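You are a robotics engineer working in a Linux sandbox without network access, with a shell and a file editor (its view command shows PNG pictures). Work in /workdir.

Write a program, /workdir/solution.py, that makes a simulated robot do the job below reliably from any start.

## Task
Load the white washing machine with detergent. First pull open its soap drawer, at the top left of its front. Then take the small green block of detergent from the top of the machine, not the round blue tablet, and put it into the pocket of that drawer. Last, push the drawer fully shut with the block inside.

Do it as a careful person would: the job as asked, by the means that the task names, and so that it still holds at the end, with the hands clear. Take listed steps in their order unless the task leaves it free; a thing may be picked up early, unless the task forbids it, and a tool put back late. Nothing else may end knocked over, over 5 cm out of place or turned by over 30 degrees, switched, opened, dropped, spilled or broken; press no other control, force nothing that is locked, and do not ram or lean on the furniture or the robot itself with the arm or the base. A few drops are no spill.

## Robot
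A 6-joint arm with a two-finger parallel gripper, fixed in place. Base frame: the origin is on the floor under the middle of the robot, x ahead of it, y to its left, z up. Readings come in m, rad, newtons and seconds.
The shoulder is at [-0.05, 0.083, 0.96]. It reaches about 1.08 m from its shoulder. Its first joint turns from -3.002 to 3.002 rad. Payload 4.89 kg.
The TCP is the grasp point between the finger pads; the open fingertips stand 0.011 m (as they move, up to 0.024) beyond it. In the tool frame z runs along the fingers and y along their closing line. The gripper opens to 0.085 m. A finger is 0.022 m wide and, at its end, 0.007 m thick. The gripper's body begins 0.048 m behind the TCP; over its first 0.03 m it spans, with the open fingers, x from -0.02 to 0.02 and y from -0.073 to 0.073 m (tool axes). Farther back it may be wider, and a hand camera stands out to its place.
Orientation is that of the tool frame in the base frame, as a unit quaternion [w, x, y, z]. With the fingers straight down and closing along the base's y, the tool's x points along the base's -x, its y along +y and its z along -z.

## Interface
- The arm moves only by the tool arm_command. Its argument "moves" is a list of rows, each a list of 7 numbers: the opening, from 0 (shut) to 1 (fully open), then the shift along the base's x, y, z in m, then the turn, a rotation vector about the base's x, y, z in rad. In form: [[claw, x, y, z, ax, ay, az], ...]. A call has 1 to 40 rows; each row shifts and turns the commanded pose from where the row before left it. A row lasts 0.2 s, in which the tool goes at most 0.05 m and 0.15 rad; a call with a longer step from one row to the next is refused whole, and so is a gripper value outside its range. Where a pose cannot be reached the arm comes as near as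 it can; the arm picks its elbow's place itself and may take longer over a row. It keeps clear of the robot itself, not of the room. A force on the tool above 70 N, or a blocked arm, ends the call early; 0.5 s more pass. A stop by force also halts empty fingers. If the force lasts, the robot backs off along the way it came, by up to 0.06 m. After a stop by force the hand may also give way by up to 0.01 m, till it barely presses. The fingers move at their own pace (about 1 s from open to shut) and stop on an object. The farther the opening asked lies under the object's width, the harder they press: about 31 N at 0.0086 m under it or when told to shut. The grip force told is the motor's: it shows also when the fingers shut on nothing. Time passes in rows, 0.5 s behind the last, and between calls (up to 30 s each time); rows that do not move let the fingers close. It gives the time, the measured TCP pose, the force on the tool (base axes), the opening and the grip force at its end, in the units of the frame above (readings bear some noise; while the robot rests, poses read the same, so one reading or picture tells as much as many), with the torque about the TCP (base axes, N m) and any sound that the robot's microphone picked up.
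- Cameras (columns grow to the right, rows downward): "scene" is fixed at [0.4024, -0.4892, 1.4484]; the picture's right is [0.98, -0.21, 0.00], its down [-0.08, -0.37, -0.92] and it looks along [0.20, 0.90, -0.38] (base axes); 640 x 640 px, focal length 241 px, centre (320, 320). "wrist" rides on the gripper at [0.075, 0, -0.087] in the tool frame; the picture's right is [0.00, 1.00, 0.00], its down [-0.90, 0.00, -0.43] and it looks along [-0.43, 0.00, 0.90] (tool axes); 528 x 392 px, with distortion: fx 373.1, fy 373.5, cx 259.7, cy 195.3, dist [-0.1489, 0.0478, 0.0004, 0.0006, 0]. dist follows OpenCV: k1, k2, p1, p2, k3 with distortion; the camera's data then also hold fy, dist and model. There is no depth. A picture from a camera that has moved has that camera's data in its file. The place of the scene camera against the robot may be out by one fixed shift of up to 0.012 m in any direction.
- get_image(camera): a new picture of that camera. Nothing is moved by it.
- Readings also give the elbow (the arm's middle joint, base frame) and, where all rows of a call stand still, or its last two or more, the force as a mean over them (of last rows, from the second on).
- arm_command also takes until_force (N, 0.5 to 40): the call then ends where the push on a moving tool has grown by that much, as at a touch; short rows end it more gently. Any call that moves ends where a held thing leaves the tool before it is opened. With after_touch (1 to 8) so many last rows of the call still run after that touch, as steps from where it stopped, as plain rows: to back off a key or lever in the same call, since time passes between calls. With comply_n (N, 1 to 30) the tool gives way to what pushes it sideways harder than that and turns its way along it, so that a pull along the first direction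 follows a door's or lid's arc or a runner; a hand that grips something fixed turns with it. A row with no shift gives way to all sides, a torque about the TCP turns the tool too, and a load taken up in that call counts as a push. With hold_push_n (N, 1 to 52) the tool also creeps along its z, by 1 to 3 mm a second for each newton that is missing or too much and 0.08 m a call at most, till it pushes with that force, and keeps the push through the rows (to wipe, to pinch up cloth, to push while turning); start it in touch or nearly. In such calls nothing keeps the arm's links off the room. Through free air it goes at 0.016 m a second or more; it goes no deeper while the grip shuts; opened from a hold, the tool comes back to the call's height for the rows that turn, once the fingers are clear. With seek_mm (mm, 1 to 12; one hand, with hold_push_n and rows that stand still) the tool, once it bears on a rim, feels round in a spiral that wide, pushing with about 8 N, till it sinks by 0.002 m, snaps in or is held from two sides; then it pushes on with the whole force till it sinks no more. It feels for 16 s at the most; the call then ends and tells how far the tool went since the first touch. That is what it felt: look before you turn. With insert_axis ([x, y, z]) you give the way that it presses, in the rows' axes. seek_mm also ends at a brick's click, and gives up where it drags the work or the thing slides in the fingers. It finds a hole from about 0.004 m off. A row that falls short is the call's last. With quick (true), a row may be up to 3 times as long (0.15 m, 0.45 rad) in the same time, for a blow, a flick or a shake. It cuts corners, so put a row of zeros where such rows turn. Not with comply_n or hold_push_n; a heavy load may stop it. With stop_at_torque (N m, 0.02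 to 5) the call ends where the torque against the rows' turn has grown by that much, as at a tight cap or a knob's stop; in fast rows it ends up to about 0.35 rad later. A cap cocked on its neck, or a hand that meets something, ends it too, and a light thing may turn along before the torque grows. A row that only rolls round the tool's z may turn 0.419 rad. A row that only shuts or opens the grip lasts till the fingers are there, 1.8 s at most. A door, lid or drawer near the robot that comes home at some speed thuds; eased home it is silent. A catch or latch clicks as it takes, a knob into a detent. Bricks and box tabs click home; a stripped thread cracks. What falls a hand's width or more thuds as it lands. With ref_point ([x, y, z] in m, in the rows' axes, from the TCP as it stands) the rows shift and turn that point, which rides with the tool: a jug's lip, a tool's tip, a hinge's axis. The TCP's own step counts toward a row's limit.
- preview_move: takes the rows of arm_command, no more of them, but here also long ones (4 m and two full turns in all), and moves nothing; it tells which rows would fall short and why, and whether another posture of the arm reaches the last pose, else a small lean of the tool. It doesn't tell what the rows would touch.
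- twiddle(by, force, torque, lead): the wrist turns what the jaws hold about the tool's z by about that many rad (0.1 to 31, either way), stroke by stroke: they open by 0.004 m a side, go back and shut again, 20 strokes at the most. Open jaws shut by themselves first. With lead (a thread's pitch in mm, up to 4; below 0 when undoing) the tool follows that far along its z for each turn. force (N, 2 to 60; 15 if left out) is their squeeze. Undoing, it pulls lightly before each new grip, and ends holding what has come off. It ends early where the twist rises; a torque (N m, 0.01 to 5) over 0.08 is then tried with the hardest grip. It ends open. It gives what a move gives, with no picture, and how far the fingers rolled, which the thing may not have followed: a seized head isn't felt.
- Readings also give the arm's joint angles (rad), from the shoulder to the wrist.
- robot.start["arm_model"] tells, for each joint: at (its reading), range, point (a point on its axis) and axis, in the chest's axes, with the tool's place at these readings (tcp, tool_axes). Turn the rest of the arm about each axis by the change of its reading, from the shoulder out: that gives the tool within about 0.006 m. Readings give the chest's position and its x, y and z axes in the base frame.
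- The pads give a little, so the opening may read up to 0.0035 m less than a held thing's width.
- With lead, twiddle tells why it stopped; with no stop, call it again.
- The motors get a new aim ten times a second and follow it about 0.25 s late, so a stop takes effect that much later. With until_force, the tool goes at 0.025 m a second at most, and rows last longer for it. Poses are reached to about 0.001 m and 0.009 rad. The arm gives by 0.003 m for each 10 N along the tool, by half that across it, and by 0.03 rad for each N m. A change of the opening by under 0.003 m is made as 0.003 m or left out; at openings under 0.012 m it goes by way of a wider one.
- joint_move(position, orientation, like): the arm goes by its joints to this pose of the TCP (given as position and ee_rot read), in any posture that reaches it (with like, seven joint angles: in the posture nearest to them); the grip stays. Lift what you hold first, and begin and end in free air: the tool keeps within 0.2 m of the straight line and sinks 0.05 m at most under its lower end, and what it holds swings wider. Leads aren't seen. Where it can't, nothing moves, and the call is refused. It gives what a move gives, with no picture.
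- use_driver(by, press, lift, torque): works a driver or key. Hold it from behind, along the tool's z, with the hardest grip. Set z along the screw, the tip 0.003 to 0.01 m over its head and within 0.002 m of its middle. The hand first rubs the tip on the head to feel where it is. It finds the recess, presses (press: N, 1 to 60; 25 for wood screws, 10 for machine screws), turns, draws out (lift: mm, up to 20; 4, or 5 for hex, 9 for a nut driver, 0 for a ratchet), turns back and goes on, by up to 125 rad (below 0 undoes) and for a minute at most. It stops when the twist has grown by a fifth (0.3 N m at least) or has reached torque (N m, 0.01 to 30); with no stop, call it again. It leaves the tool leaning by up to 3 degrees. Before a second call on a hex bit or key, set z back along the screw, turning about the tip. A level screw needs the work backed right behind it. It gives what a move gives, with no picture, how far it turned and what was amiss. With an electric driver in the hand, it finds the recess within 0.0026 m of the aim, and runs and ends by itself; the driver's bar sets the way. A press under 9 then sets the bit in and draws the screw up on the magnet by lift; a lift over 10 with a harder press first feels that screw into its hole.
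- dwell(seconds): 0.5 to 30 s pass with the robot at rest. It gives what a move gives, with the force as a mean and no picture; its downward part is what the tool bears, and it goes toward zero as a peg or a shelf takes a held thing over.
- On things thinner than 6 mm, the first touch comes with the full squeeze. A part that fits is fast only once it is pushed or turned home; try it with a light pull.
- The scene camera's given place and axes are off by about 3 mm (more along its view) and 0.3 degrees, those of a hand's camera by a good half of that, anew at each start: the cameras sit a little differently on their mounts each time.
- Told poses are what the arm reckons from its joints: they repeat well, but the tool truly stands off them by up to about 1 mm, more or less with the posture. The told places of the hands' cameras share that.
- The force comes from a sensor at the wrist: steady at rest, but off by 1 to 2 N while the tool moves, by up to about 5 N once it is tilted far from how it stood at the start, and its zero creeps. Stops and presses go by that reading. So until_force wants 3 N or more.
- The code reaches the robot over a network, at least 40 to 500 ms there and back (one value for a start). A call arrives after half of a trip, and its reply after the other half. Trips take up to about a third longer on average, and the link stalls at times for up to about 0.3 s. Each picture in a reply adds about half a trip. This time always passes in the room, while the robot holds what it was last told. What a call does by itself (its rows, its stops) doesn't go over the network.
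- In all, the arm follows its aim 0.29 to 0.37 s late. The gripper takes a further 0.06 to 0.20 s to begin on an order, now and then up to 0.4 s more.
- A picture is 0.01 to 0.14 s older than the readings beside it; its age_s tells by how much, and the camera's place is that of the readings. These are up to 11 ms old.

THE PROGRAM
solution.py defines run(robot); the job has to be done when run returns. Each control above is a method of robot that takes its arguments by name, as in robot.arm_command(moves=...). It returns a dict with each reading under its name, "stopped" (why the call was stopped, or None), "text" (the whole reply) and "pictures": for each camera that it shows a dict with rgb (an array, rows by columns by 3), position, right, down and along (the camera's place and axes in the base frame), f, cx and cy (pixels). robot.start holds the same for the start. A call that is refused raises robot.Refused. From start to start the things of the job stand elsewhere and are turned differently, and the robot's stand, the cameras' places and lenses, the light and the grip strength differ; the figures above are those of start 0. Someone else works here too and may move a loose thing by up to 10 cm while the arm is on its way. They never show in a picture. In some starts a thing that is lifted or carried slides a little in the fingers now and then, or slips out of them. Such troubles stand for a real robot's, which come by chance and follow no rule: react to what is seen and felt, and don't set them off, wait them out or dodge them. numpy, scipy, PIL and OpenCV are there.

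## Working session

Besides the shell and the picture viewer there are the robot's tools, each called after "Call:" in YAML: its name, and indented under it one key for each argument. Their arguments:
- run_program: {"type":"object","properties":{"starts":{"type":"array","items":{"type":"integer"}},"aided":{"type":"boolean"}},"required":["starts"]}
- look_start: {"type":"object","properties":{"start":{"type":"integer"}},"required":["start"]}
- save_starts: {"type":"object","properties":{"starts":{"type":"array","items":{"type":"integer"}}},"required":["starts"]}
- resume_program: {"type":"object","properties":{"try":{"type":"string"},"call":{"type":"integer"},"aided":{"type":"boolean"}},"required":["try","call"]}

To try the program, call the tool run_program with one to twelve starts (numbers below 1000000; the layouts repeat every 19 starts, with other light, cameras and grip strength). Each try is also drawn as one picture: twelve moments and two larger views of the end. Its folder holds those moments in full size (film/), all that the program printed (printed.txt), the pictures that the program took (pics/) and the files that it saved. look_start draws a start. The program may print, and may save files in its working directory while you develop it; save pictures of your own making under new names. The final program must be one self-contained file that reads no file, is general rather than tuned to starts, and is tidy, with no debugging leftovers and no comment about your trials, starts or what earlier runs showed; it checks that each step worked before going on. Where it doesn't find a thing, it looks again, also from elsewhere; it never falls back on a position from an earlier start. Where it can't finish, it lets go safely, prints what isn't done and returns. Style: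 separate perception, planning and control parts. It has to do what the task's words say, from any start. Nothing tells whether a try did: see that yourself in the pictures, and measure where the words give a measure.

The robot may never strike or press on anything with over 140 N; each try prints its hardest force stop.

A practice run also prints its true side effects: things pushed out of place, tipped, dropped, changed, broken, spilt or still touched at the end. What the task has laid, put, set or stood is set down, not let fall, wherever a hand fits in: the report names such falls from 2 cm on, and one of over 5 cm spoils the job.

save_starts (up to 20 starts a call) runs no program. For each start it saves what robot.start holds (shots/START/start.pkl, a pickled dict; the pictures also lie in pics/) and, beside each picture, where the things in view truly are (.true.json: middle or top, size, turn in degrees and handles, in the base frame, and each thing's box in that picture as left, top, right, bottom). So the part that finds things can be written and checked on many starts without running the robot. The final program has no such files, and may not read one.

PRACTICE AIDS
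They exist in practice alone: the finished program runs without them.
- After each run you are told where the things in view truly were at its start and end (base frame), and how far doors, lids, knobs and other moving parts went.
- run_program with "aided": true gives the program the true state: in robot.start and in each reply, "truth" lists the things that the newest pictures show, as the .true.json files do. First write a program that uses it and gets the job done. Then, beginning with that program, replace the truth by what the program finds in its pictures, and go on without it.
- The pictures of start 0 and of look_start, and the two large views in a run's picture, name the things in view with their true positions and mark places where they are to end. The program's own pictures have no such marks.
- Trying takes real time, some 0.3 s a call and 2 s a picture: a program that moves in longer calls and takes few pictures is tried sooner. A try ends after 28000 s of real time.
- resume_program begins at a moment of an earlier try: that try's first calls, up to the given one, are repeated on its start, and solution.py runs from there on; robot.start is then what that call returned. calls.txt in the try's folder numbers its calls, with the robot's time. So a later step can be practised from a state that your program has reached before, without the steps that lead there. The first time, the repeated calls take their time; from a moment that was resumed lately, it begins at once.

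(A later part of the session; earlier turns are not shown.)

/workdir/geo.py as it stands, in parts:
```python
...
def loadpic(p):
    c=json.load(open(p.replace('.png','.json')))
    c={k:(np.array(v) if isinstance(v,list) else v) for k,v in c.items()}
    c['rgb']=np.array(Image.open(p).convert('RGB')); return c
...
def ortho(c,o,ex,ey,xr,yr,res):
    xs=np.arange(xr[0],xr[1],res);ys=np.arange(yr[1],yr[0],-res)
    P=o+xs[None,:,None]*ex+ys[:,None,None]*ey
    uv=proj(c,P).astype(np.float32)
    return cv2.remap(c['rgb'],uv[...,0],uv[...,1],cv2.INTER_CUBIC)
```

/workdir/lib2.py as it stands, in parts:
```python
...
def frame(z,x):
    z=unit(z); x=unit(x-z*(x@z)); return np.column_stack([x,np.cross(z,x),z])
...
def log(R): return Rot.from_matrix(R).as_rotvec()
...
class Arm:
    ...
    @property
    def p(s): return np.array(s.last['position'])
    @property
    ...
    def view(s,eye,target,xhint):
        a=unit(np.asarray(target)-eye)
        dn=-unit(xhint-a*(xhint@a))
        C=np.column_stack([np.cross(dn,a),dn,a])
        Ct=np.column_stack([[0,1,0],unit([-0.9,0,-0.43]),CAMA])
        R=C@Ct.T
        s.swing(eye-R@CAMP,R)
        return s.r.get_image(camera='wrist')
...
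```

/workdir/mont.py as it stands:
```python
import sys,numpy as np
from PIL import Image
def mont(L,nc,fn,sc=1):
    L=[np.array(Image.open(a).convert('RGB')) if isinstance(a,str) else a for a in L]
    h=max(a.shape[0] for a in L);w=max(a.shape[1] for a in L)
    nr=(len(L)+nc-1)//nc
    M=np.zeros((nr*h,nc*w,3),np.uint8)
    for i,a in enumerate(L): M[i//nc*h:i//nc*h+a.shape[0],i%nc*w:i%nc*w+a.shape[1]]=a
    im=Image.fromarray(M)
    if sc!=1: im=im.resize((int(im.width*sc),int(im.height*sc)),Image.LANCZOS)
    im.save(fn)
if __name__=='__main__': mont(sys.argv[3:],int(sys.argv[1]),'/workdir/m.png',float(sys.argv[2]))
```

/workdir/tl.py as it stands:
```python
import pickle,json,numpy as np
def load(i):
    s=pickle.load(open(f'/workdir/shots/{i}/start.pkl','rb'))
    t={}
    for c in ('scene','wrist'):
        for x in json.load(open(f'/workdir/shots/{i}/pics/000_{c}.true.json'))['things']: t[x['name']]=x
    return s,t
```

Call:
run_program:
  starts: [1,3,8,14,16,18]
  aided: true

```text
start 1: the program ran to its end; ended at 57 s after 35 calls; force stops 0; side effects: none; picture: runs/005_start1/film.png
truly, at the start (base frame, m): washing machine soap drawer middle [0.454, 0.9, 0.77], slid to 0.0 (shut 0.0, open 0.2); washing machine program dial middle [0.517, 0.708, 0.776], turned to 0.0 degrees (shut 0.0, open 315.0)
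truly, at the end (base frame, m): washing machine soap drawer middle [0.312, 0.759, 0.77], slid to 0.1999 (shut 0.0, open 0.2); laundry tablet middle [0.481, 0.785, 0.857], turned 8.0 degrees; washing machine program dial middle [0.517, 0.708, 0.776], turned to 0.0 degrees (shut 0.0, open 315.0); used yellow cloth middle [0.689, 0.88, 0.859], its own corners [[0.667, 0.932, 0.851], [0.71, 0.932, 0.857], [0.737, 0.969, 0.852], [0.602, 0.941, 0.853]], 43% lying open; used red cloth middle [0.532, 0.994, 0.862], its own corners [[0.494, 0.929, 0.851], [0.555, 0.91, 0.856], [0.611, 0.95, 0.851], [0.458, 0.968, 0.851]], 38% lying open; used blue cloth middle [0.748, 0.649, 0.865], its own corners [[0.781, 0.754, 0.851], [0.809, 0.683, 0.851], [0.786, 0.546, 0.851], [0.749, 0.691, 0.852]], 33% lying open; washing machine power button middle [0.632, 0.604, 0.76], slid to -0.0 (shut 0.0, open 0.002)
truly, parts that move: washing machine soap drawer slides from 0 (shut) to 200 (open) mm: 0 at the start, 0 to 200 on the way, 199.9 at the end; washing machine program dial turns from 0 (shut) to 315 (open) degrees: 0 at the start, 0 to 0 on the way, 0 at the end; washing machine power button slides from 0 (shut) to 2 (open) mm: -0 at the start, -0 to -0 on the way, -0 at the end; washing machine door turns from 0 (shut) to 92 (open) degrees: 0 at the start, 0 to 0 on the way, 0 at the end; salt lid turns from 0 (shut) to 85 (open) degrees: -0 at the start, -0 to -0 on the way, -0 at the end; water softener regen button slides from 0 (shut) to 4 (open) mm: -0 at the start, -0 to -0 on the way, -0 at the end
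   ! 14.0 ["stopped in row 12: the force on the tool changed by as much as was asked; the commanded pose now lies on the row's line, as far along as the tool got"] stopped in row 12: the force on the tool changed by as much as was asked; the commanded pose now lies on the row's line, as far along as the tool got ["joints allow a turn about the tool's z of", 'stopped in row 12']
   ! 16.8 ['mean force: [-4.73, -2.08, -0.34]'] None ['mean force', "joints allow a turn about the tool's z of"]
touch -0.0035 grip 0.028 40.8 [-2.5 -2.6  0. ]
detent [-2.8, -1.1, -0.4, 2.3, 3.7, 6.2, 7.8, 10.2, 10.6, 1.4]
   ! 37.7 ["stopped in row 3: the force on the tool changed by as much as was asked; the commanded pose now lies on the row's line, as far along as the tool got"] stopped in row 3: the force on the tool changed by as much as was asked; the commanded pose now lies on the row's line, as far along as the tool got ["joints allow a turn about the tool's z of", 'stopped in row 3']
travel 0.2011 [ 0.6 -1.2 -4.9] [1.302, 1.22, 0.0, 1.737, 4.252, 2.073, 1.707]
cap [(4.7, 0.0276), (10.5, 0.0276), (13.2, 0.0276), (22.1, 0.0276), (25.3, 0.0276), (30.1, 0.0276)]
   ! 46.4 ['mean force: [-3.01, -0.1, -0.75]'] None ['mean force', "joints allow a turn about the tool's z of"]
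   ! 56.2 ['out of reach, approached as far as the arm can: row 8 (row 8: joint 3 at its end (1 is at the shoulder); short by 0.013 m and 0.0 rad)'] None ['out of reach, approached as far as the arm can', "joints allow a turn about the tool's z of"]

start 3: the program ran to its end; ended at 52 s after 34 calls; force stops 0; side effects: none; picture: runs/005_start3/film.png
truly, at the start (base frame, m): washing machine soap drawer middle [0.418, 0.794, 0.77], slid to 0.0 (shut 0.0, open 0.2); laundry tablet middle [0.349, 0.856, 0.857], turned 127.0 degrees
truly, at the end (base frame, m): washing machine soap drawer middle [0.277, 0.652, 0.77], slid to 0.2 (shut 0.0, open 0.2); laundry tablet middle [0.349, 0.856, 0.857], turned 127.0 degrees; used yellow cloth middle [0.654, 0.774, 0.859], its own corners [[0.632, 0.826, 0.851], [0.675, 0.826, 0.857], [0.702, 0.863, 0.852], [0.567, 0.835, 0.853]], 43% lying open; used blue cloth middle [0.713, 0.543, 0.865], its own corners [[0.745, 0.648, 0.851], [0.774, 0.577, 0.851], [0.751, 0.44, 0.851], [0.714, 0.585, 0.852]], 33% lying open; washing machine program dial middle [0.481, 0.601, 0.776], turned to 0.0 degrees (shut 0.0, open 315.0); used red cloth middle [0.497, 0.887, 0.862], its own corners [[0.458, 0.823, 0.851], [0.52, 0.804, 0.856], [0.576, 0.844, 0.851], [0.423, 0.862, 0.851]], 38% lying open; washing machine power button middle [0.597, 0.498, 0.76], slid to -0.0 (shut 0.0, open 0.002); steel polish bottle middle [0.718, 0.875, 1.43], turned -41.0 degrees; hand soap bottle middle [0.794, 0.808, 1.43], turned -43.0 degrees; descaler bottle middle [0.649, 0.946, 1.43], turned -51.0 degrees
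truly, parts that move: washing machine soap drawer slides from 0 (shut) to 200 (open) mm: 0 at the start, 0 to 200 on the way, 200 at the end; washing machine program dial turns from 0 (shut) to 315 (open) degrees: 0 at the start, 0 to 0 on the way, 0 at the end; washing machine power button slides from 0 (shut) to 2 (open) mm: -0 at the start, -0 to -0 on the way, -0 at the end; washing machine door turns from 0 (shut) to 92 (open) degrees: 0 at the start, 0 to 0 on the way, 0 at the end; salt lid turns from 0 (shut) to 85 (open) degrees: -0 at the start, -0 to -0 on the way, -0 at the end; water softener regen button slides from 0 (shut) to 4 (open) mm: -0 at the start, -0 to -0 on the way, -0 at the end
   ! 13.6 ["stopped in row 11: the force on the tool changed by as much as was asked; the commanded pose now lies on the row's line, as far along as the tool got"] stopped in row 11: the force on the tool changed by as much as was asked; the commanded pose now lies on the row's line, as far along as the tool got ["joints allow a turn about the tool's z of", 'stopped in row 11']
   ! 16.1 ['mean force: [-2.46, -0.95, 1.86]'] None ['mean force', "joints allow a turn about the tool's z of"]
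touch -0.0041 grip 0.0284 39.7 [-2.6 -1.6 -0.1]
detent [-1.3, -1.9, 0.6, 3.3, 3.3, 7.1, 9.3, 9.7, 2.3]
   ! 34.7 ["stopped in row 3: the force on the tool changed by as much as was asked; the commanded pose now lies on the row's line, as far along as the tool got"] stopped in row 3: the force on the tool changed by as much as was asked; the commanded pose now lies on the row's line, as far along as the tool got ["joints allow a turn about the tool's z of", 'stopped in row 3']
travel 0.2012 [ 1.1 -0.8 -4.2] [1.319, 1.21, 0.0, 2.023, 4.526, 2.093, 1.71]
cap [(4.2, 0.0276), (10.4, 0.0276), (17.1, 0.0276), (19.8, 0.0276), (26.0, 0.0276), (30.5, 0.0276)]
   ! 42.5 ['mean force: [-0.72, 0.73, 0.89]'] None ['mean force', "joints allow a turn about the tool's z of"]

start 8: the program ran to its end; ended at 51 s after 34 calls; force stops 0; side effects: none; picture: runs/005_start8/film.png
truly, at the start (base frame, m): washing machine soap drawer middle [0.383, 0.829, 0.77], slid to 0.0 (shut 0.0, open 0.2); laundry tablet middle [0.357, 0.8, 0.857], turned -71.0 degrees; washing machine power button middle [0.561, 0.533, 0.76], slid to -0.0 (shut 0.0, open 0.002)
truly, at the end (base frame, m): washing machine soap drawer middle [0.242, 0.688, 0.77], slid to 0.1997 (shut 0.0, open 0.2); laundry tablet middle [0.357, 0.8, 0.857], turned -71.0 degrees; washing machine soap drawer inside top [0.227, 0.735, 0.741], turned -45.0 degrees; used yellow cloth middle [0.619, 0.809, 0.859], its own corners [[0.597, 0.862, 0.851], [0.639, 0.862, 0.857], [0.666, 0.898, 0.852], [0.532, 0.87, 0.853]], 43% lying open; used blue cloth middle [0.678, 0.578, 0.865], its own corners [[0.71, 0.683, 0.851], [0.739, 0.612, 0.851], [0.716, 0.476, 0.851], [0.678, 0.621, 0.852]], 33%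 lying open; washing machine program dial middle [0.446, 0.637, 0.776], turned to 0.0 degrees (shut 0.0, open 315.0); used red cloth middle [0.462, 0.923, 0.862], its own corners [[0.423, 0.858, 0.851], [0.484, 0.84, 0.856], [0.54, 0.879, 0.851], [0.388, 0.897, 0.851]], 38% lying open; washing machine power button middle [0.561, 0.533, 0.76], slid to -0.0 (shut 0.0, open 0.002); steel polish bottle middle [0.682, 0.91, 1.43], turned -41.0 degrees; hand soap bottle middle [0.759, 0.843, 1.43], turned -43.0 degrees
truly, parts that move: washing machine soap drawer slides from 0 (shut) to 200 (open) mm: 0 at the start, 0 to 200 on the way, 199.7 at the end; washing machine power button slides from 0 (shut) to 2 (open) mm: -0 at the start, -0 to -0 on the way, -0 at the end; washing machine program dial turns from 0 (shut) to 315 (open) degrees: 0 at the start, 0 to 0 on the way, 0 at the end; water softener regen button slides from 0 (shut) to 4 (open) mm: -0 at the start, -0 to -0 on the way, -0 at the end; washing machine door turns from 0 (shut) to 92 (open) degrees: 0 at the start, 0 to 0 on the way, 0 at the end
   ! 12.9 ["stopped in row 12: the force on the tool changed by as much as was asked; the commanded pose now lies on the row's line, as far along as the tool got"] stopped in row 12: the force on the tool changed by as much as was asked; the commanded pose now lies on the row's line, as far along as the tool got ["joints allow a turn about the tool's z of", 'stopped in row 12']
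   ! 15.2 ['mean force: [3.04, -4.23, -1.16]'] None ['mean force', "joints allow a turn about the tool's z of"]
touch -0.0035 grip 0.0281 24.0 [-2.  -2.9  0. ]
detent [-3.6, -1.3, 0.4, 1.8, 4.5, 5.9, 8.3, 8.3, 1.1]
   ! 33.3 ["stopped in row 2: the force on the tool changed by as much as was asked; the commanded pose now lies on the row's line, as far along as the tool got"] stopped in row 2: the force on the tool changed by as much as was asked; the commanded pose now lies on the row's line, as far along as the tool got ["joints allow a turn about the tool's z of", 'stopped in row 2']
travel 0.201 [ 0.6 -0.7 -7.3] [1.417, 1.199, 0.0, 1.934, 4.403, 2.175, 1.745]
cap [(1.8, 0.0278), (5.8, 0.0278), (12.4, 0.0278), (16.2, 0.0278), (19.5, 0.0274), (19.8, 0.0266)]
   ! 40.7 ['mean force: [4.57, -1.83, -1.57]'] None ['mean force', "joints allow a turn about the tool's z of"]

start 14: the program ran to its end; ended at 55 s after 32 calls; force stops 0; side effects: none; picture: runs/005_start14/film.png
truly, at the start (base frame, m): washing machine soap drawer middle [0.454, 0.758, 0.77], slid to 0.0 (shut 0.0, open 0.2); laundry tablet middle [0.645, 0.557, 0.857], turned 68.0 degrees
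truly, at the end (base frame, m): washing machine soap drawer middle [0.312, 0.617, 0.77], slid to 0.2 (shut 0.0, open 0.2); laundry tablet middle [0.645, 0.557, 0.857], turned 68.0 degrees; used yellow cloth middle [0.689, 0.738, 0.859], its own corners [[0.667, 0.791, 0.851], [0.71, 0.791, 0.857], [0.737, 0.827, 0.852], [0.602, 0.799, 0.853]], 43% lying open; used blue cloth middle [0.748, 0.508, 0.865], its own corners [[0.781, 0.612, 0.851], [0.809, 0.542, 0.851], [0.786, 0.405, 0.851], [0.749, 0.55, 0.852]], 33% lying open; washing machine program dial middle [0.517, 0.566, 0.776], turned to 0.0 degrees (shut 0.0, open 315.0); used red cloth middle [0.532, 0.852, 0.862], its own corners [[0.494, 0.787, 0.851], [0.555, 0.769, 0.856], [0.611, 0.809, 0.851], [0.458, 0.826, 0.851]], 38% lying open; washing machine power button middle [0.632, 0.462, 0.76], slid to -0.0 (shut 0.0, open 0.002); steel polish bottle middle [0.753, 0.839, 1.43], turned -41.0 degrees; hand soap bottle middle [0.829, 0.773, 1.43], turned -43.0 degrees; descaler bottle middle [0.684, 0.911, 1.43], turned -51.0 degrees
truly, parts that move: washing machine soap drawer slides from 0 (shut) to 200 (open) mm: 0 at the start, 0 to 200 on the way, 200 at the end; washing machine program dial turns from 0 (shut) to 315 (open) degrees: 0 at the start, 0 to 0 on the way, 0 at the end; washing machine power button slides from 0 (shut) to 2 (open) mm: -0 at the start, -0 to -0 on the way, -0 at the end; washing machine door turns from 0 (shut) to 92 (open) degrees: 0 at the start, 0 to 0 on the way, 0 at the end; salt lid turns from 0 (shut) to 85 (open) degrees: -0 at the start, -0 to -0 on the way, -0 at the end; water softener regen button slides from 0 (shut) to 4 (open) mm: -0 at the start, -0 to -0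 on the way, -0 at the end
   ! 14.8 ["stopped in row 12: the force on the tool changed by as much as was asked; the commanded pose now lies on the row's line, as far along as the tool got"] stopped in row 12: the force on the tool changed by as much as was asked; the commanded pose now lies on the row's line, as far along as the tool got ["joints allow a turn about the tool's z of", 'stopped in row 12']
   ! 17.5 ['mean force: [-2.01, -1.94, -0.37]'] None ['mean force', "joints allow a turn about the tool's z of"]
touch -0.0031 grip 0.0285 32.8 [-3.5 -0.4  0.1]
detent [-1.8, 1.8, 1.6, 4.2, 5.4, 7.9, 0.3]
   ! 34.9 ["stopped in row 3: the force on the tool changed by as much as was asked; the commanded pose now lies on the row's line, as far along as the tool got"] stopped in row 3: the force on the tool changed by as much as was asked; the commanded pose now lies on the row's line, as far along as the tool got ["joints allow a turn about the tool's z of", 'stopped in row 3']
travel 0.201 [-0.1  0.  -0.6] [1.194, 1.223, 0.0, 2.114, 4.644, 1.963, 1.674]
cap [(4.1, 0.0275), (11.5, 0.0275), (16.1, 0.0275), (22.1, 0.0275), (27.5, 0.0275), (31.5, 0.0275)]
   ! 43.8 ['mean force: [0.17, -1.14, -0.54]'] None ['mean force', "joints allow a turn about the tool's z of"]

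start 16: the program ran to its end; ended at 53 s after 34 calls; force stops 0; side effects: none; picture: runs/005_start16/film.png
truly, at the start (base frame, m): washing machine soap drawer middle [0.524, 0.829, 0.77], slid to 0.0 (shut 0.0, open 0.2); laundry tablet middle [0.658, 0.683, 0.857], turned 90.0 degrees
truly, at the end (base frame, m): washing machine soap drawer middle [0.383, 0.688, 0.77], slid to 0.1999 (shut 0.0, open 0.2); laundry tablet middle [0.658, 0.683, 0.857], turned 90.0 degrees; used yellow cloth middle [0.76, 0.809, 0.859], its own corners [[0.738, 0.862, 0.851], [0.781, 0.862, 0.857], [0.808, 0.898, 0.852], [0.673, 0.87, 0.853]], 43% lying open; used blue cloth middle [0.819, 0.578, 0.865], its own corners [[0.851, 0.683, 0.851], [0.88, 0.612, 0.851], [0.857, 0.476, 0.851], [0.82, 0.621, 0.852]], 33% lying open; washing machine program dial middle [0.587, 0.637, 0.776], turned to 0.0 degrees (shut 0.0, open 315.0); used red cloth middle [0.603, 0.923, 0.862], its own corners [[0.565, 0.858, 0.851], [0.626, 0.84, 0.856], [0.682, 0.879, 0.851], [0.529, 0.897, 0.851]], 38% lying open; washing machine power button middle [0.703, 0.533, 0.76], slid to -0.0 (shut 0.0, open 0.002); steel polish bottle middle [0.824, 0.91, 1.43], turned -41.0 degrees; descaler bottle middle [0.755, 0.981, 1.43], turned -51.0 degrees
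truly, parts that move: washing machine soap drawer slides from 0 (shut) to 200 (open) mm: 0 at the start, 0 to 200 on the way, 199.9 at the end; washing machine program dial turns from 0 (shut) to 315 (open) degrees: 0 at the start, 0 to 0 on the way, 0 at the end; washing machine power button slides from 0 (shut) to 2 (open) mm: -0 at the start, -0 to -0 on the way, -0 at the end; washing machine door turns from 0 (shut) to 92 (open) degrees: 0 at the start, 0 to 0 on the way, 0 at the end; salt lid turns from 0 (shut) to 85 (open) degrees: -0 at the start, -0 to -0 on the way, -0 at the end; water softener regen button slides from 0 (shut) to 4 (open) mm: -0 at the start, -0 to -0 on the way, -0 at the end
   ! 14.4 ["stopped in row 12: the force on the tool changed by as much as was asked; the commanded pose now lies on the row's line, as far along as the tool got"] stopped in row 12: the force on the tool changed by as much as was asked; the commanded pose now lies on the row's line, as far along as the tool got ["joints allow a turn about the tool's z of", 'stopped in row 12']
   ! 16.8 ['mean force: [3.06, 2.58, 0.15]'] None ['mean force', "joints allow a turn about the tool's z of"]
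touch -0.0035 grip 0.0284 36.6 [-1.6 -1.4 -0.6]
detent [-0.6, 2.5, 3.6, 5.2, 8.6, 8.8, 11.4, 11.2, 1.0]
   ! 35.4 ["stopped in row 3: the force on the tool changed by as much as was asked; the commanded pose now lies on the row's line, as far along as the tool got"] stopped in row 3: the force on the tool changed by as much as was asked; the commanded pose now lies on the row's line, as far along as the tool got ["joints allow a turn about the tool's z of", 'stopped in row 3']
travel 0.2011 [ 1.2  0.7 -1.9] [1.105, 1.206, 0.0, 1.911, 4.435, 1.881, 1.649]
cap [(4.8, 0.0276), (11.2, 0.0276), (16.8, 0.0276), (22.6, 0.0276), (25.8, 0.0276), (29.8, 0.0272)]
   ! 43.7 ['mean force: [3.74, 3.76, -0.24]'] None ['mean force', "joints allow a turn about the tool's z of"]

start 18: the program ran to its end; ended at 54 s after 34 calls; force stops 0; side effects: none; picture: runs/005_start18/film.png
truly, at the start (base frame, m): washing machine soap drawer middle [0.829, -0.1, 0.77], slid to 0.0 (shut 0.0, open 0.2); laundry tablet middle [0.667, -0.477, 0.857], turned 171.0 degrees; washing machine program dial middle [0.637, -0.163, 0.776], turned to 0.0 degrees (shut 0.0, open 315.0)
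truly, at the end (base frame, m): washing machine soap drawer middle [0.688, 0.041, 0.77], slid to 0.2 (shut 0.0, open 0.2); laundry tablet middle [0.667, -0.477, 0.857], turned 171.0 degrees; used yellow cloth middle [0.809, -0.336, 0.859], its own corners [[0.862, -0.314, 0.851], [0.862, -0.356, 0.857], [0.898, -0.383, 0.852], [0.87, -0.249, 0.853]], 43% lying open; used blue cloth middle [0.578, -0.395, 0.865], its own corners [[0.683, -0.427, 0.851], [0.612, -0.456, 0.851], [0.476, -0.433, 0.851], [0.621, -0.395, 0.852]], 33% lying open; washing machine program dial middle [0.637, -0.163, 0.776], turned to 0.0 degrees (shut 0.0, open 315.0); used red cloth middle [0.923, -0.179, 0.862], its own corners [[0.858, -0.14, 0.851], [0.84, -0.201, 0.856], [0.879, -0.257, 0.851], [0.897, -0.105, 0.851]], 38% lying open; washing machine power button middle [0.533, -0.278, 0.76], slid to -0.0 (shut 0.0, open 0.002); steel polish bottle middle [0.91, -0.399, 1.43], turned -131.0 degrees; hand soap bottle middle [0.843, -0.476, 1.43], turned -133.0 degrees; descaler bottle middle [0.982, -0.331, 1.43], turned -141.0 degrees
truly, parts that move: washing machine soap drawer slides from 0 (shut) to 200 (open) mm: 0 at the start, 0 to 200 on the way, 200 at the end; washing machine program dial turns from 0 (shut) to 315 (open) degrees: 0 at the start, 0 to 0 on the way, 0 at the end; washing machine power button slides from 0 (shut) to 2 (open) mm: -0 at the start, -0 to -0 on the way, -0 at the end; water softener regen button slides from 0 (shut) to 4 (open) mm: -0 at the start, -0 to -0 on the way, -0 at the end; washing machine door turns from 0 (shut) to 92 (open) degrees: 0 at the start, 0 to 0 on the way, 0 at the end; salt lid turns from 0 (shut) to 85 (open) degrees: -0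 at the start, -0 to -0 on the way, -0 at the end
   ! 12.7 ["stopped in row 11: the force on the tool changed by as much as was asked; the commanded pose now lies on the row's line, as far along as the tool got"] stopped in row 11: the force on the tool changed by as much as was asked; the commanded pose now lies on the row's line, as far along as the tool got ["joints allow a turn about the tool's z of", 'stopped in row 11']
   ! 16.2 ['mean force: [-1.02, 1.74, -2.0]'] None ['mean force', "joints allow a turn about the tool's z of"]
touch -0.0029 grip 0.0281 37.6 [-2.2  1.8 -1.2]
detent [-1.3, 2.1, 1.3, 6.2, 5.6, 8.7, 9.9, 10.6, 12.2, 0.7]
   ! 34.9 ["stopped in row 40: the force on the tool changed by as much as was asked; the commanded pose now lies on the row's line, as far along as the tool got"] stopped in row 40: the force on the tool changed by as much as was asked; the commanded pose now lies on the row's line, as far along as the tool got ["joints allow a turn about the tool's z of", 'stopped in row 40']
travel 0.2015 [ 0.7 -1.6 -1.6] [0.365, 1.178, 0.0, 1.911, 4.117, 2.662, 2.061]
cap [(7.3, 0.0275), (11.0, 0.0275), (16.8, 0.0275), (24.3, 0.0275), (25.7, 0.0275), (31.4, 0.0275)]
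   ! 43.7 ['mean force: [0.49, 0.95, -1.93]'] None ['mean force', "joints allow a turn about the tool's z of"]
```

```bash
cd /workdir; python3 mont.py 4 0.9 $(for s in 3 16 18; do ls runs/005_start$s/pics/*wrist.png | sed -n '2p;3p;5p;6p'; done)
```

```text
(no output)
```

View /workdir/m.png

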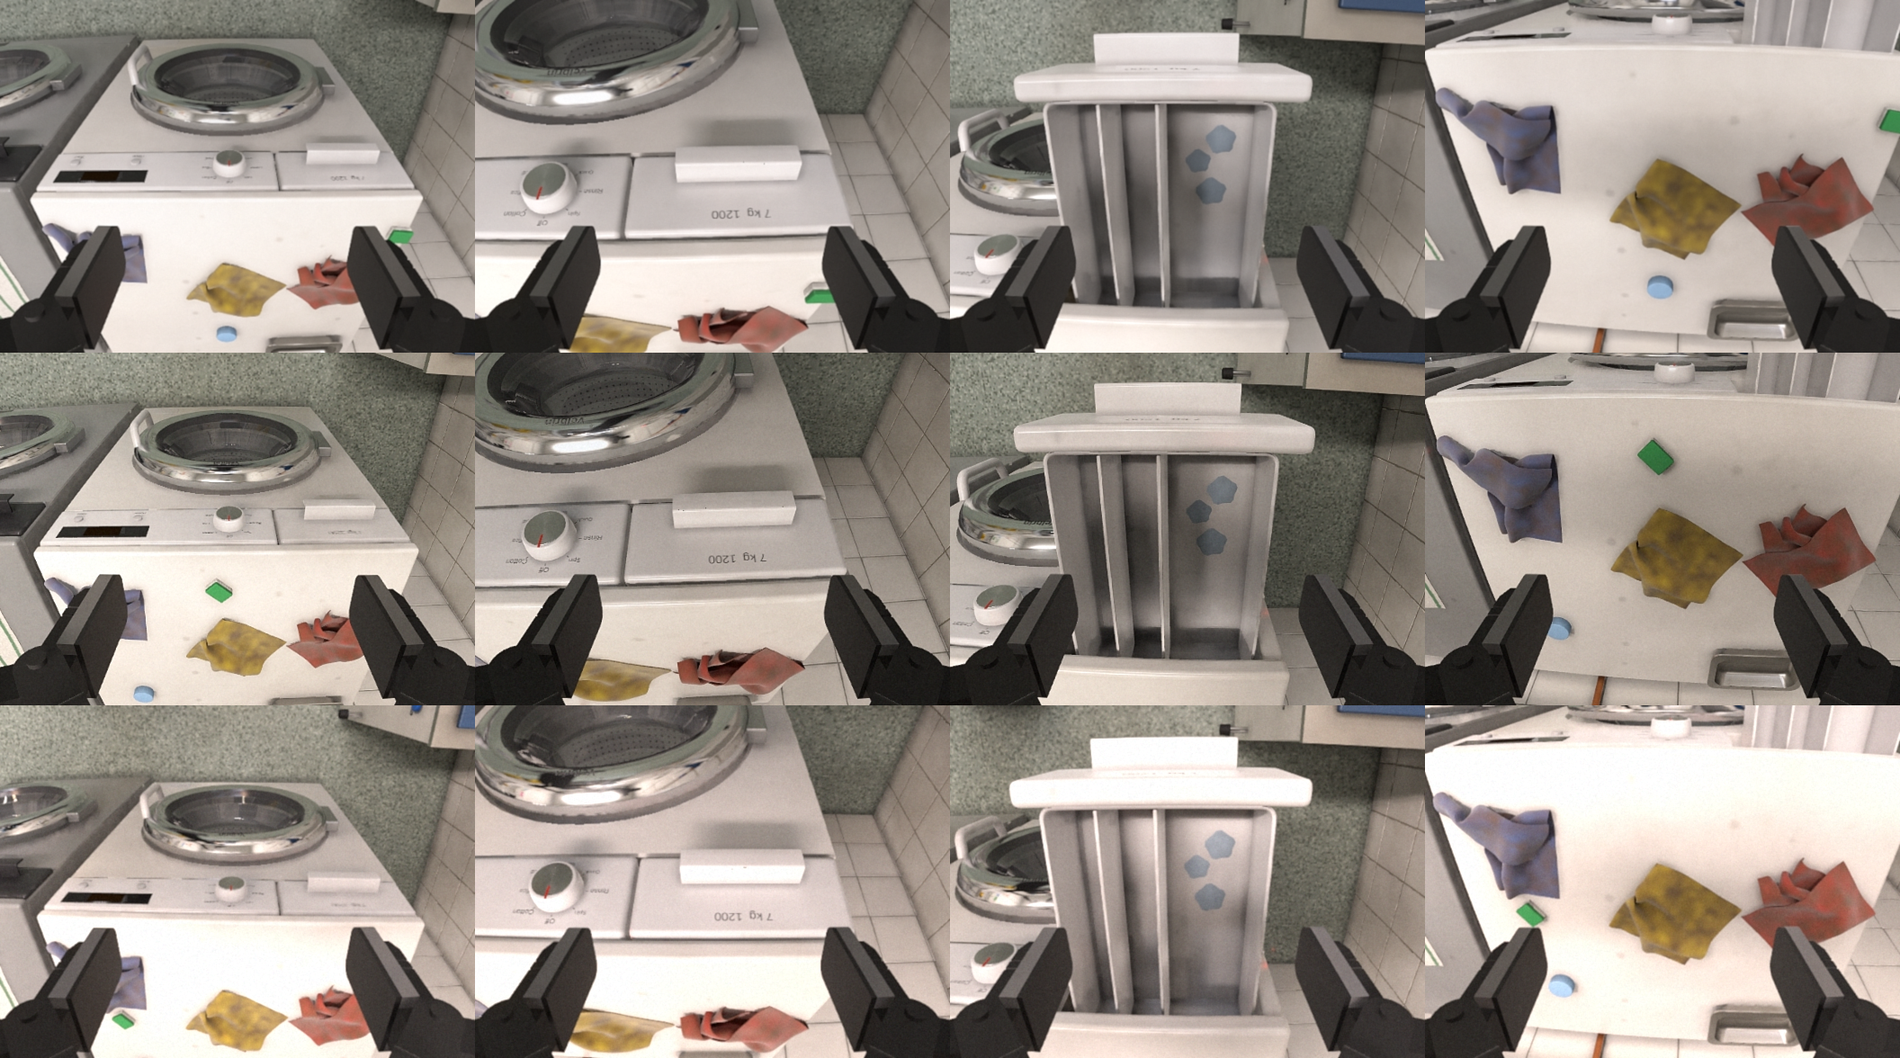

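```bash
cd /workdir; cat >> tl.py <<'E'
def truepose(i):
    """origin under the handle's middle on the drawer face; yaw of machine x (right)"""
    s,t=load(i%19)
    d=t['washing machine soap drawer'];h=np.array(d['handles'][0]);n=-np.sign(d['axis'])/2**.5;r=np.cross(n,[0,0,1.])
    bx=round((-h@r-0.02)/.05)*.05+.02; by=round((-h@n+0.0023)/.05)*.05-.0023
    o=-bx*r-by*n+0.025*n
    return o,r,n
E
python3 -c "
from geo import *
from tl import *
import glob
A=[];B=[]
for s in (1,3,8,14,16,18):
    F=sorted(glob.glob(f'runs/005_start{s}/pics/*wrist.png'));o,r,n=truepose(s);Z=np.array([0,0,1.])
    A.append(ortho(loadpic(F[1]),o,r,Z,(-.15,.55),(0.68,.88),.0005))
    B.append(ortho(loadpic(F[2]),o,r,Z,(-.15,.55),(0.68,.88),.0005))
M=np.vstack([np.mean(A,0),np.mean(B,0)]).astype(np.uint8)
C=[]
for s in range(38):
    st,_=load(s);o,r,n=truepose(s)
    C.append(ortho(st['pictures']['scene'],o,r,Z,(-.25,.65),(-.1,.95),.002)[:525,:450])
D=[ortho(loadpic(sorted(glob.glob(f'runs/005_start{s}/pics/*wrist.png'))[1]),truepose(s)[0],*truepose(s)[1:2],Z,(-.25,.65),(-.1,.95),.002)[:525,:450] for s in (1,3,8,14,16,18)]
E=[ortho(load(s)[0]['pictures']['scene'],truepose(s)[0]+Z*.85,*truepose(s)[1:],(-.25,.65),(-.2,.85),.002)[:525,:450] for s in range(38)]
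for x in range(0,1400,100): M[::5,x]=(255,0,0)
for y in range(60,800,100): M[y,::5]=(255,0,0)
N=np.hstack([np.median(C,0),np.mean(D,0),np.median(E,0)]).astype(np.uint8)
for x in range(25,1350,50): N[::5,x]=(255,0,0)
for y in range(25,525,50): N[y,::5]=(255,0,0)
N=np.pad(N,((0,0),(0,M.shape[1]-N.shape[1]),(0,0)))
Image.fromarray(np.vstack([M,N])).save('m.png')
"
```

```text
(no output)
```

View /workdir/m.png

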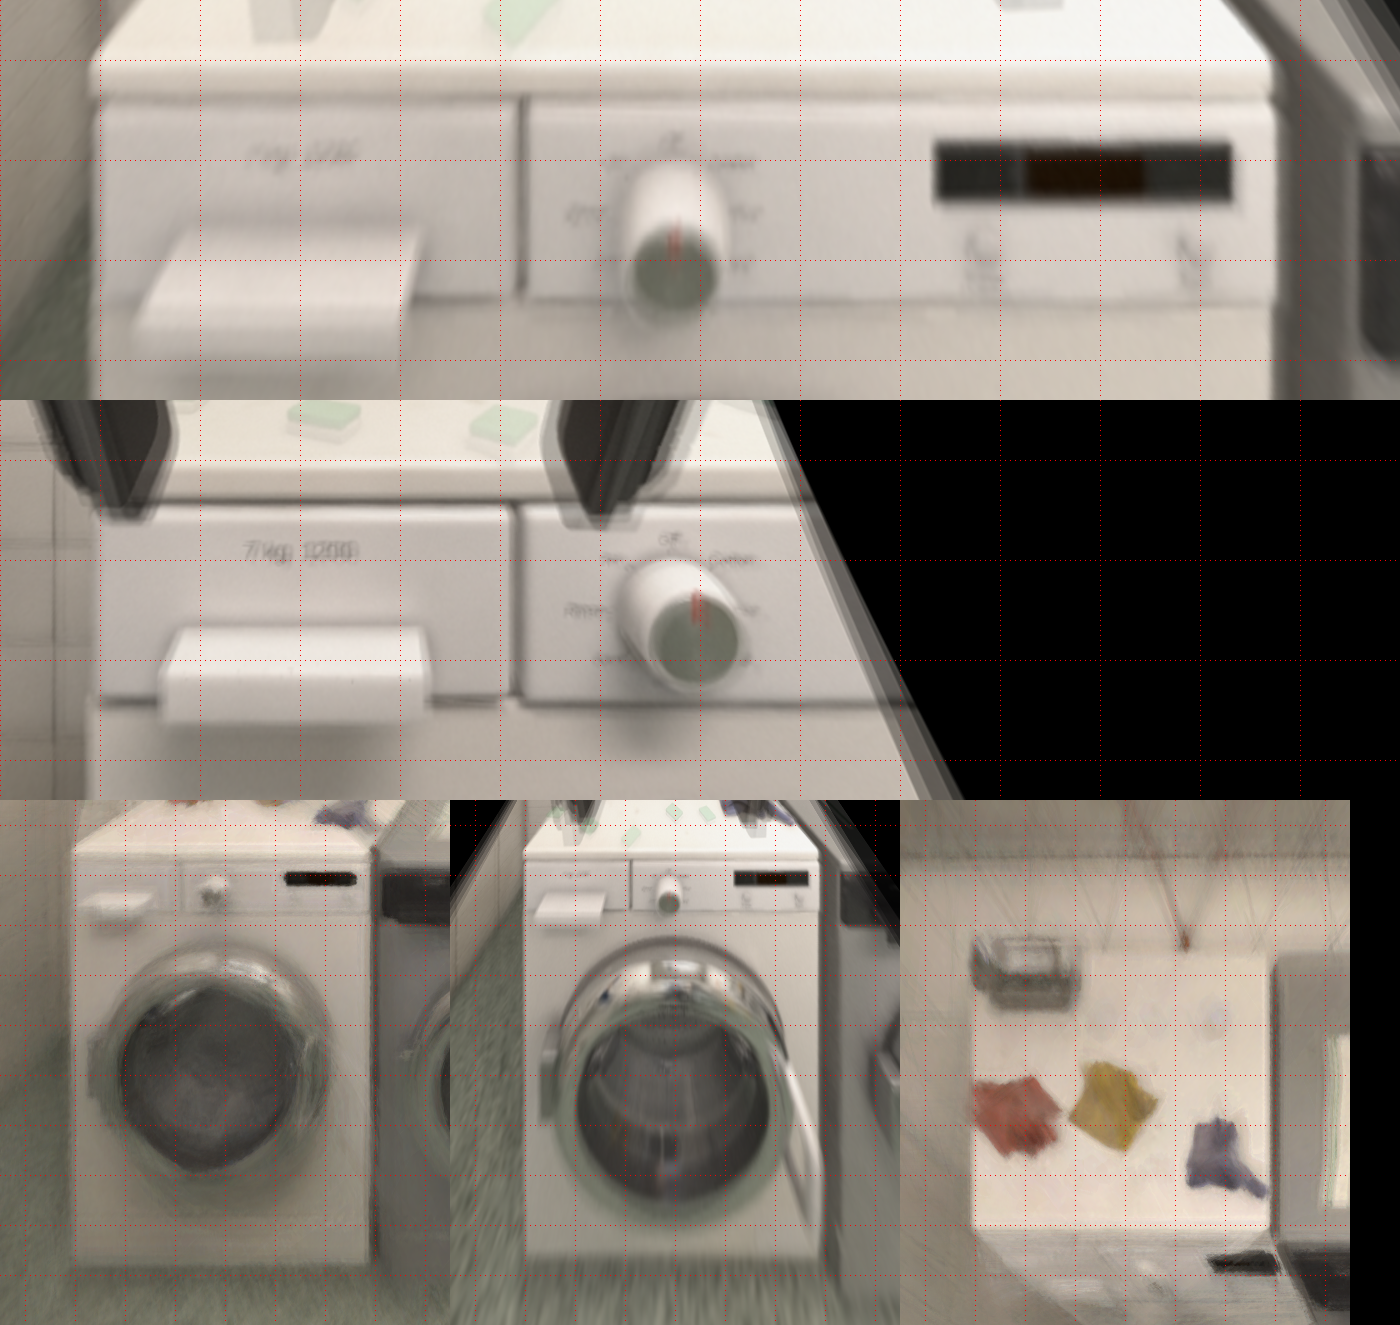

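```bash
cd /workdir; mkdir -p src; cat > src/00_head.py <<'E'
"""Load a washing machine: open its soap drawer, put the green block in the pocket, shut the drawer.

The parts are: geometry, perception, planning, control and the job's steps.

The machine's frame has its origin on the floor under the middle of the shut drawer's face; x runs to
the right along the front, y into the machine and z up. Lengths are in m and angles in rad.
"""
from dataclasses import dataclass

import cv2
import numpy as np
from scipy.ndimage import map_coordinates
from scipy.optimize import least_squares, minimize
from scipy.spatial.transform import Rotation

# The shape of the washing machine, in its own frame.
LEFT, RIGHT, DEPTH, FOOT, TOP = -0.105, 0.488, 0.55, 0.02, 0.85
PANEL_LOW, PANEL_HIGH, DRAWER_SEAM = 0.729, 0.829, 0.109
DISPLAY = (0.3165, 0.467, 0.779, 0.8095)
DOOR_X, DOOR_Z, DOOR_RADIUS, GLASS_RADIUS, GLASS_Y = 0.191, 0.445, 0.235, 0.18, -0.04
HANDLE_HALF, HANDLE_DEPTH, HANDLE_LOW, HANDLE_HIGH = 0.06, 0.027, 0.744, 0.768
POCKET_LEFT, POCKET_RIGHT, POCKET_FRONT, POCKET_FLOOR, POCKET_RIM = -0.085, 0.003, 0.022, 0.741, 0.815
STROKE = 0.2
BLOCK = np.array([0.036, 0.026, 0.015])

X, Y, Z = np.eye(3)


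class Trouble(Exception):
    """A step could not be done."""


# ---------------------------------------------------------------- geometry

def unit(vector):
    return vector / np.linalg.norm(vector, axis=-1, keepdims=True)


def turn(rotation_vector):
    return Rotation.from_rotvec(rotation_vector).as_matrix()


def turn_vector(matrix):
    return Rotation.from_matrix(matrix).as_rotvec()


def axes_from(z_axis, x_hint):
    """The axes (columns) with this z and an x as near to the hint as can be."""
    z_axis = unit(z_axis)
    x_axis = unit(x_hint - z_axis * (x_hint @ z_axis))
    return np.column_stack([x_axis, np.cross(z_axis, x_axis), z_axis])


def grid(*ranges):
    return np.stack(np.meshgrid(*ranges, indexing="ij"), -1).reshape(-1, len(ranges))


class Place:
    """An upright frame in the base frame, given as x, y, z and yaw."""

    def __init__(self, numbers):
        self.numbers = np.array(numbers, float)
        self.origin = self.numbers[:3]
        self.axes = turn(Z * self.numbers[3])

    def to_base(self, points):
        return np.asarray(points) @ self.axes.T + self.origin

    def from_base(self, points):
        return (np.asarray(points) - self.origin) @ self.axes

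E
cat > src/10_machine.py <<'E'

# ---------------------------------------------------------------- perception: pictures

class View:
    """A picture with its camera's data."""

    def __init__(self, picture):
        self.rgb = np.asarray(picture["rgb"], np.float32)
        self.eye = np.array(picture["position"], float)
        self.axes = np.column_stack([picture[name] for name in ("right", "down", "along")])
        self.focal = np.array([picture["f"], picture.get("fy", picture["f"])], float)
        self.centre = np.array([picture["cx"], picture["cy"]], float)
        self.dist = np.array(picture.get("dist", np.zeros(5)), float)
        self.size = np.array(self.rgb.shape[1::-1])
        self.light = np.log(self.rgb.mean(2) + 20)
        self.usable = np.ones(self.light.shape, bool)

    def hide_hand(self):
        """Leave out the dark fingers, which reach in from the picture's lower edge."""
        dark = cv2.blur(self.rgb.max(2), (3, 3)) < 0.4 * np.percentile(self.rgb.max(2), 90)
        dark[:int(0.58 * self.size[1])] = False
        _, labels = cv2.connectedComponents(cv2.morphologyEx(dark.astype(np.uint8), cv2.MORPH_CLOSE, np.ones((9, 9))))
        hand = np.isin(labels, labels[-1][labels[-1] > 0])
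        self.usable = cv2.dilate(hand.astype(np.uint8), np.ones((11, 11))) == 0
        return self

    def project(self, points):
        """Pixels of points in the base frame; far off the picture for those out of the lens's field."""
        local = (points - self.eye) @ self.axes
        depth = np.maximum(local[..., 2], 1e-6)
        x, y = local[..., 0] / depth, local[..., 1] / depth
        r2 = x * x + y * y
        if self.dist.any():
            k1, k2, p1, p2, k3 = self.dist
            gain = 1 + r2 * (k1 + r2 * (k2 + r2 * k3))
            x, y = (x * gain + 2 * p1 * x * y + p2 * (r2 + 2 * x * x),
                    y * gain + 2 * p2 * x * y + p1 * (r2 + 2 * y * y))
        return np.where(r2[..., None] < 5, np.stack([x, y], -1) * self.focal + self.centre, -1e4)

    def index(self, pixels):
        """Rows and columns of the pixels, and which of them show the room."""
        whole = np.rint(pixels).astype(int)
        inside = np.clip(whole, 0, self.size - 1)
        where = inside[..., 1], inside[..., 0]
        return where, (whole == inside).all(-1) & self.usable[where]

    def smooth_light(self, blur):
        return cv2.GaussianBlur(self.light, (0, 0), blur)


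# ---------------------------------------------------------------- perception: the machine

def shade_model():
    """Points on and before the machine, with how light they look."""
    across = np.linspace(LEFT + 0.025, RIGHT - 0.025, 8)
    front = grid(across, [0.0], np.linspace(0.05, 0.82, 11))
    on_door = np.hypot(front[:, 0] - DOOR_X, front[:, 2] - DOOR_Z) < DOOR_RADIUS + 0.04
    on_display = (front[:, 0] > DISPLAY[0] - 0.02) & (front[:, 2] > DISPLAY[2] - 0.02)
    glass = grid(np.linspace(-0.14, 0.14, 7), [0.0], np.linspace(-0.14, 0.14, 7))
    glass = glass[np.linalg.norm(glass, axis=1) < GLASS_RADIUS - 0.02] + [DOOR_X, GLASS_Y, DOOR_Z]
    parts = [(grid(across, [0.03, 0.1, 0.4], [TOP]), 1.0),
             (front[~on_door & ~on_display], 0.7),
             (glass, 0.15),
             (grid(np.linspace(DISPLAY[0] + 0.015, DISPLAY[1] - 0.015, 8), [0.0], [np.mean(DISPLAY[2:])]), 0.0),
             (grid(across, [-0.05], [0.0]), 0.35),
             (grid([LEFT - 0.03, RIGHT + 0.03], [0.0], np.linspace(0.1, 0.8, 8)), 0.35)]
    return np.vstack([points for points, _ in parts]), np.concatenate([[shade] * len(p) for p, shade in parts])


def shade_match(view, places, blur):
    """For each place (x, y, z, yaw), how like the machine the picture looks there, from -1 to 1."""
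    points, shades = shade_model()
    light = view.smooth_light(blur)
    scores = []
    for chunk in np.array_split(places, len(places) // 1000 + 1):
        cos, sin = np.cos(chunk[:, 3:]), np.sin(chunk[:, 3:])
        world = np.stack([chunk[:, :1] + cos * points[:, 0] - sin * points[:, 1],
                          chunk[:, 1:2] + sin * points[:, 0] + cos * points[:, 1],
                          chunk[:, 2:3] + points[:, 2]], -1)
        where, seen = view.index(view.project(world))
        count = seen.sum(1, keepdims=True) + 1e-9
        found, wanted = (seen * (v - (v * seen).sum(1, keepdims=True) / count) for v in (light[where], shades))
        match = (found * wanted).sum(1) / np.sqrt((found ** 2).sum(1) * (wanted ** 2).sum(1) + 1e-6)
        from_front = ((view.eye[1] - chunk[:, 1:2]) * cos - (view.eye[0] - chunk[:, :1]) * sin)[:, 0] < 0
        scores.append(match * np.sqrt(seen.mean(1)) * from_front)
    return np.concatenate(scores)


def places_in_reach():
    """Every place where the drawer is within the arm's reach and faces it."""
    spots = grid(np.arange(-1.1, 1.2, 0.03), np.arange(-1.15, 1.15, 0.03))
    places = np.array([[x, y, 0, yaw] for x, y in spots for yaw in np.radians(np.arange(0, 360, 7.5))])
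    distance = np.hypot(places[:, 0], places[:, 1])
    ahead = places[:, 1] * np.cos(places[:, 3]) - places[:, 0] * np.sin(places[:, 3])
    return places[(distance < 1.15) & (ahead > 0.35)]


def places_near(place, shift, yaw):
    steps = np.linspace(-1, 1, 13)
    return place.numbers + grid(steps * shift, steps * shift, [0.0], steps * yaw)


def guess_machine(views, count=6):
    """The likeliest places of the machine, the best first."""
    places = places_in_reach()
    scores = sum(shade_match(view, places, 2.0) for view in views)
    guesses = []
    for _ in range(count):
        best = places[np.argmax(scores)]
        apart = places - best
        scores[(np.hypot(apart[:, 0], apart[:, 1]) < 0.15) & (np.cos(apart[:, 3]) > 0.9)] = -np.inf
        near = places_near(Place(best), 0.045, 0.13)
        fine = sum(shade_match(view, near, 1.0) for view in views)
        guesses.append((fine.max(), Place(near[np.argmax(fine)])))
    return sorted(guesses, key=lambda guess: -guess[0])

E
cat > t_coarse.py <<'E'
import sys,time
exec(open('src/00_head.py').read()+open('src/10_machine.py').read())
from tl import load,truepose
np.set_printoptions(precision=3,suppress=True,linewidth=200)
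for i in map(int,sys.argv[2:]):
    s,_=load(i);o,r,n=truepose(i);T=Place([*o,np.arctan2(r[1],r[0])])
    V=[View(s['pictures']['scene']),View(s['pictures']['wrist']).hide_hand()]
    t=time.time();G=guess_machine([V[int(k)] for k in sys.argv[1]])
    e=lambda p: np.r_[T.from_base(p.origin)[:2],np.degrees((p.numbers[3]-T.numbers[3]+np.pi)%(2*np.pi)-np.pi)]
    print(i,f'{time.time()-t:.1f}s',round(G[0][0],2),e(G[0][1]),'|',round(G[1][0],2),e(G[1][1]),'true',[round(float(shade_match(v,T.numbers[None],1.0)[0]),2) for v in V])
E
python3 t_coarse.py 01 $(seq 0 18) > a.txt & python3 t_coarse.py 01 $(seq 19 37) > b.txt; wait; cat a.txt b.txt
```

```text
0 1.9s 1.66 [ 0.006 -0.016  2.483] | 1.34 [ 0.086 -0.021  2.483] true [0.88, 0.75]
1 1.8s 1.63 [-0.011 -0.002  0.   ] | 1.34 [ 0.032 -0.098 15.052] true [0.89, 0.71]
2 1.7s 1.57 [ 0.006 -0.005  1.241] | 1.31 [ 0.017 -0.09  15.052] true [0.89, 0.67]
3 1.7s 1.59 [-0.013 -0.003  0.   ] | 1.27 [ 0.008 -0.098 15.052] true [0.88, 0.7]
4 1.8s 1.59 [-0.02   0.    -1.241] | 1.24 [ 0.011 -0.106 15.052] true [0.84, 0.73]
5 1.8s 1.58 [-0.002  0.    -2.483] | 1.32 [ 0.024 -0.111 16.293] true [0.83, 0.73]
6 1.8s 1.64 [-0.015 -0.005 -1.241] | 1.34 [ 0.011 -0.095 15.052] true [0.89, 0.7]
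7 1.8s 1.66 [0.005 0.    1.293] | 1.25 [ 0.408 -0.032 43.707] true [0.76, 0.78]
8 1.8s 1.55 [ 0.005 -0.014  0.   ] | 1.12 [ 0.615 -0.04   2.483] true [0.68, 0.66]
9 1.8s 1.59 [-0.021 -0.005 -2.483] | 1.29 [ 0.011 -0.111 15.052] true [0.81, 0.72]
10 1.8s 1.54 [-0.002 -0.011  1.241] | 1.23 [ 0.014 -0.101 15.052] true [0.84, 0.67]
11 1.8s 1.65 [ 0.003 -0.016  2.483] | 1.33 [ 0.008 -0.106 16.293] true [0.88, 0.77]
12 1.7s 1.42 [-0.023 -0.018  2.483] | 1.2 [ 0.008 -0.124 16.293] true [0.87, 0.46]
13 1.7s 1.3 [ 0.014 -0.034  3.724] | 1.09 [ 0.04  -0.124 16.293] true [0.62, 0.57]
14 1.7s 1.62 [-0.005  0.002 -1.241] | 1.36 [ 0.022 -0.088 15.052] true [0.88, 0.73]
15 1.7s 1.52 [-0.002 -0.011  3.724] | 1.08 [ -0.002   0.106 -37.5  ] true [0.78, 0.61]
16 1.7s 1.52 [-0.02  -0.008 -1.241] | 1.29 [ 0.006 -0.108 15.052] true [0.88, 0.59]
17 1.6s 1.58 [0.006 0.005 0.   ] | 1.3 [ 0.022 -0.085 15.052] true [0.89, 0.68]
18 1.8s 1.61 [ 0.     0.01  -1.241] | 1.24 [ 0.043 -0.086 15.052] true [0.83, 0.75]
19 1.9s 1.53 [-0.005 -0.016  1.241] | 1.3 [ 0.006 -0.101 15.052] true [0.87, 0.6]
20 1.8s 1.45 [ 0.005 -0.008  0.   ] | 1.26 [ 0.    -0.098 15.052] true [0.81, 0.62]
21 1.8s 1.65 [ 0.006 -0.016  2.483] | 1.28 [ 0.017 -0.101 15.052] true [0.88, 0.71]
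22 1.8s 1.54 [ 0.014 -0.008  1.241] | 1.14 [ 0.639 -0.008 -2.483] true [0.87, 0.66]
23 1.9s 1.46 [-0.015 -0.005  1.241] | 1.2 [ 0.022 -0.106 15.052] true [0.85, 0.59]
24 1.8s 1.58 [ 0.003 -0.005 -1.241] | 1.34 [ 0.024 -0.09  15.052] true [0.88, 0.66]
25 1.7s 1.59 [-0.01   0.    -1.241] | 1.1 [ 0.107  0.    -0.052] true [0.84, 0.72]
26 1.8s 1.63 [ 0.    -0.005 -1.241] | 1.34 [ 0.    -0.09  15.052] true [0.89, 0.7]
27 1.7s 1.59 [ 0.011 -0.008  1.241] | 1.14 [ 0.143 -0.045  0.052] true [0.88, 0.68]
28 1.7s 1.58 [0.005 0.    0.   ] | 1.16 [ 0.032 -0.101 15.052] true [0.88, 0.66]
29 1.8s 1.57 [-0.002  0.    -1.241] | 1.33 [ 0.024 -0.09  15.052] true [0.85, 0.7]
30 1.8s 1.61 [-0.013 -0.011  1.241] | 1.36 [ 0.008 -0.106 15.052] true [0.89, 0.69]
31 1.8s 1.5 [-0.008 -0.002  0.   ] | 1.16 [ 0.645  0.003 -2.483] true [0.85, 0.62]
32 1.7s 1.58 [-0.008 -0.002  0.   ] | 1.3 [ 0.035 -0.108 15.052] true [0.86, 0.7]
33 1.7s 1.52 [-0.005 -0.008  2.483] | 1.3 [ 0.011 -0.088 15.052] true [0.88, 0.62]
34 1.7s 1.51 [-0.008 -0.005  0.   ] | 1.31 [ 0.019 -0.095 15.052] true [0.79, 0.66]
35 1.7s 1.57 [-0.005 -0.002  0.   ] | 1.14 [ 0.091  0.008 -1.293] true [0.86, 0.69]
36 1.8s 1.59 [-0.02  0.    0.  ] | 1.28 [ 0.001 -0.106 15.052] true [0.87, 0.67]
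37 1.8s 1.46 [ 0.    -0.012  1.293] | 1.13 [ -0.042   0.063 -21.259] true [0.82, 0.63]
```

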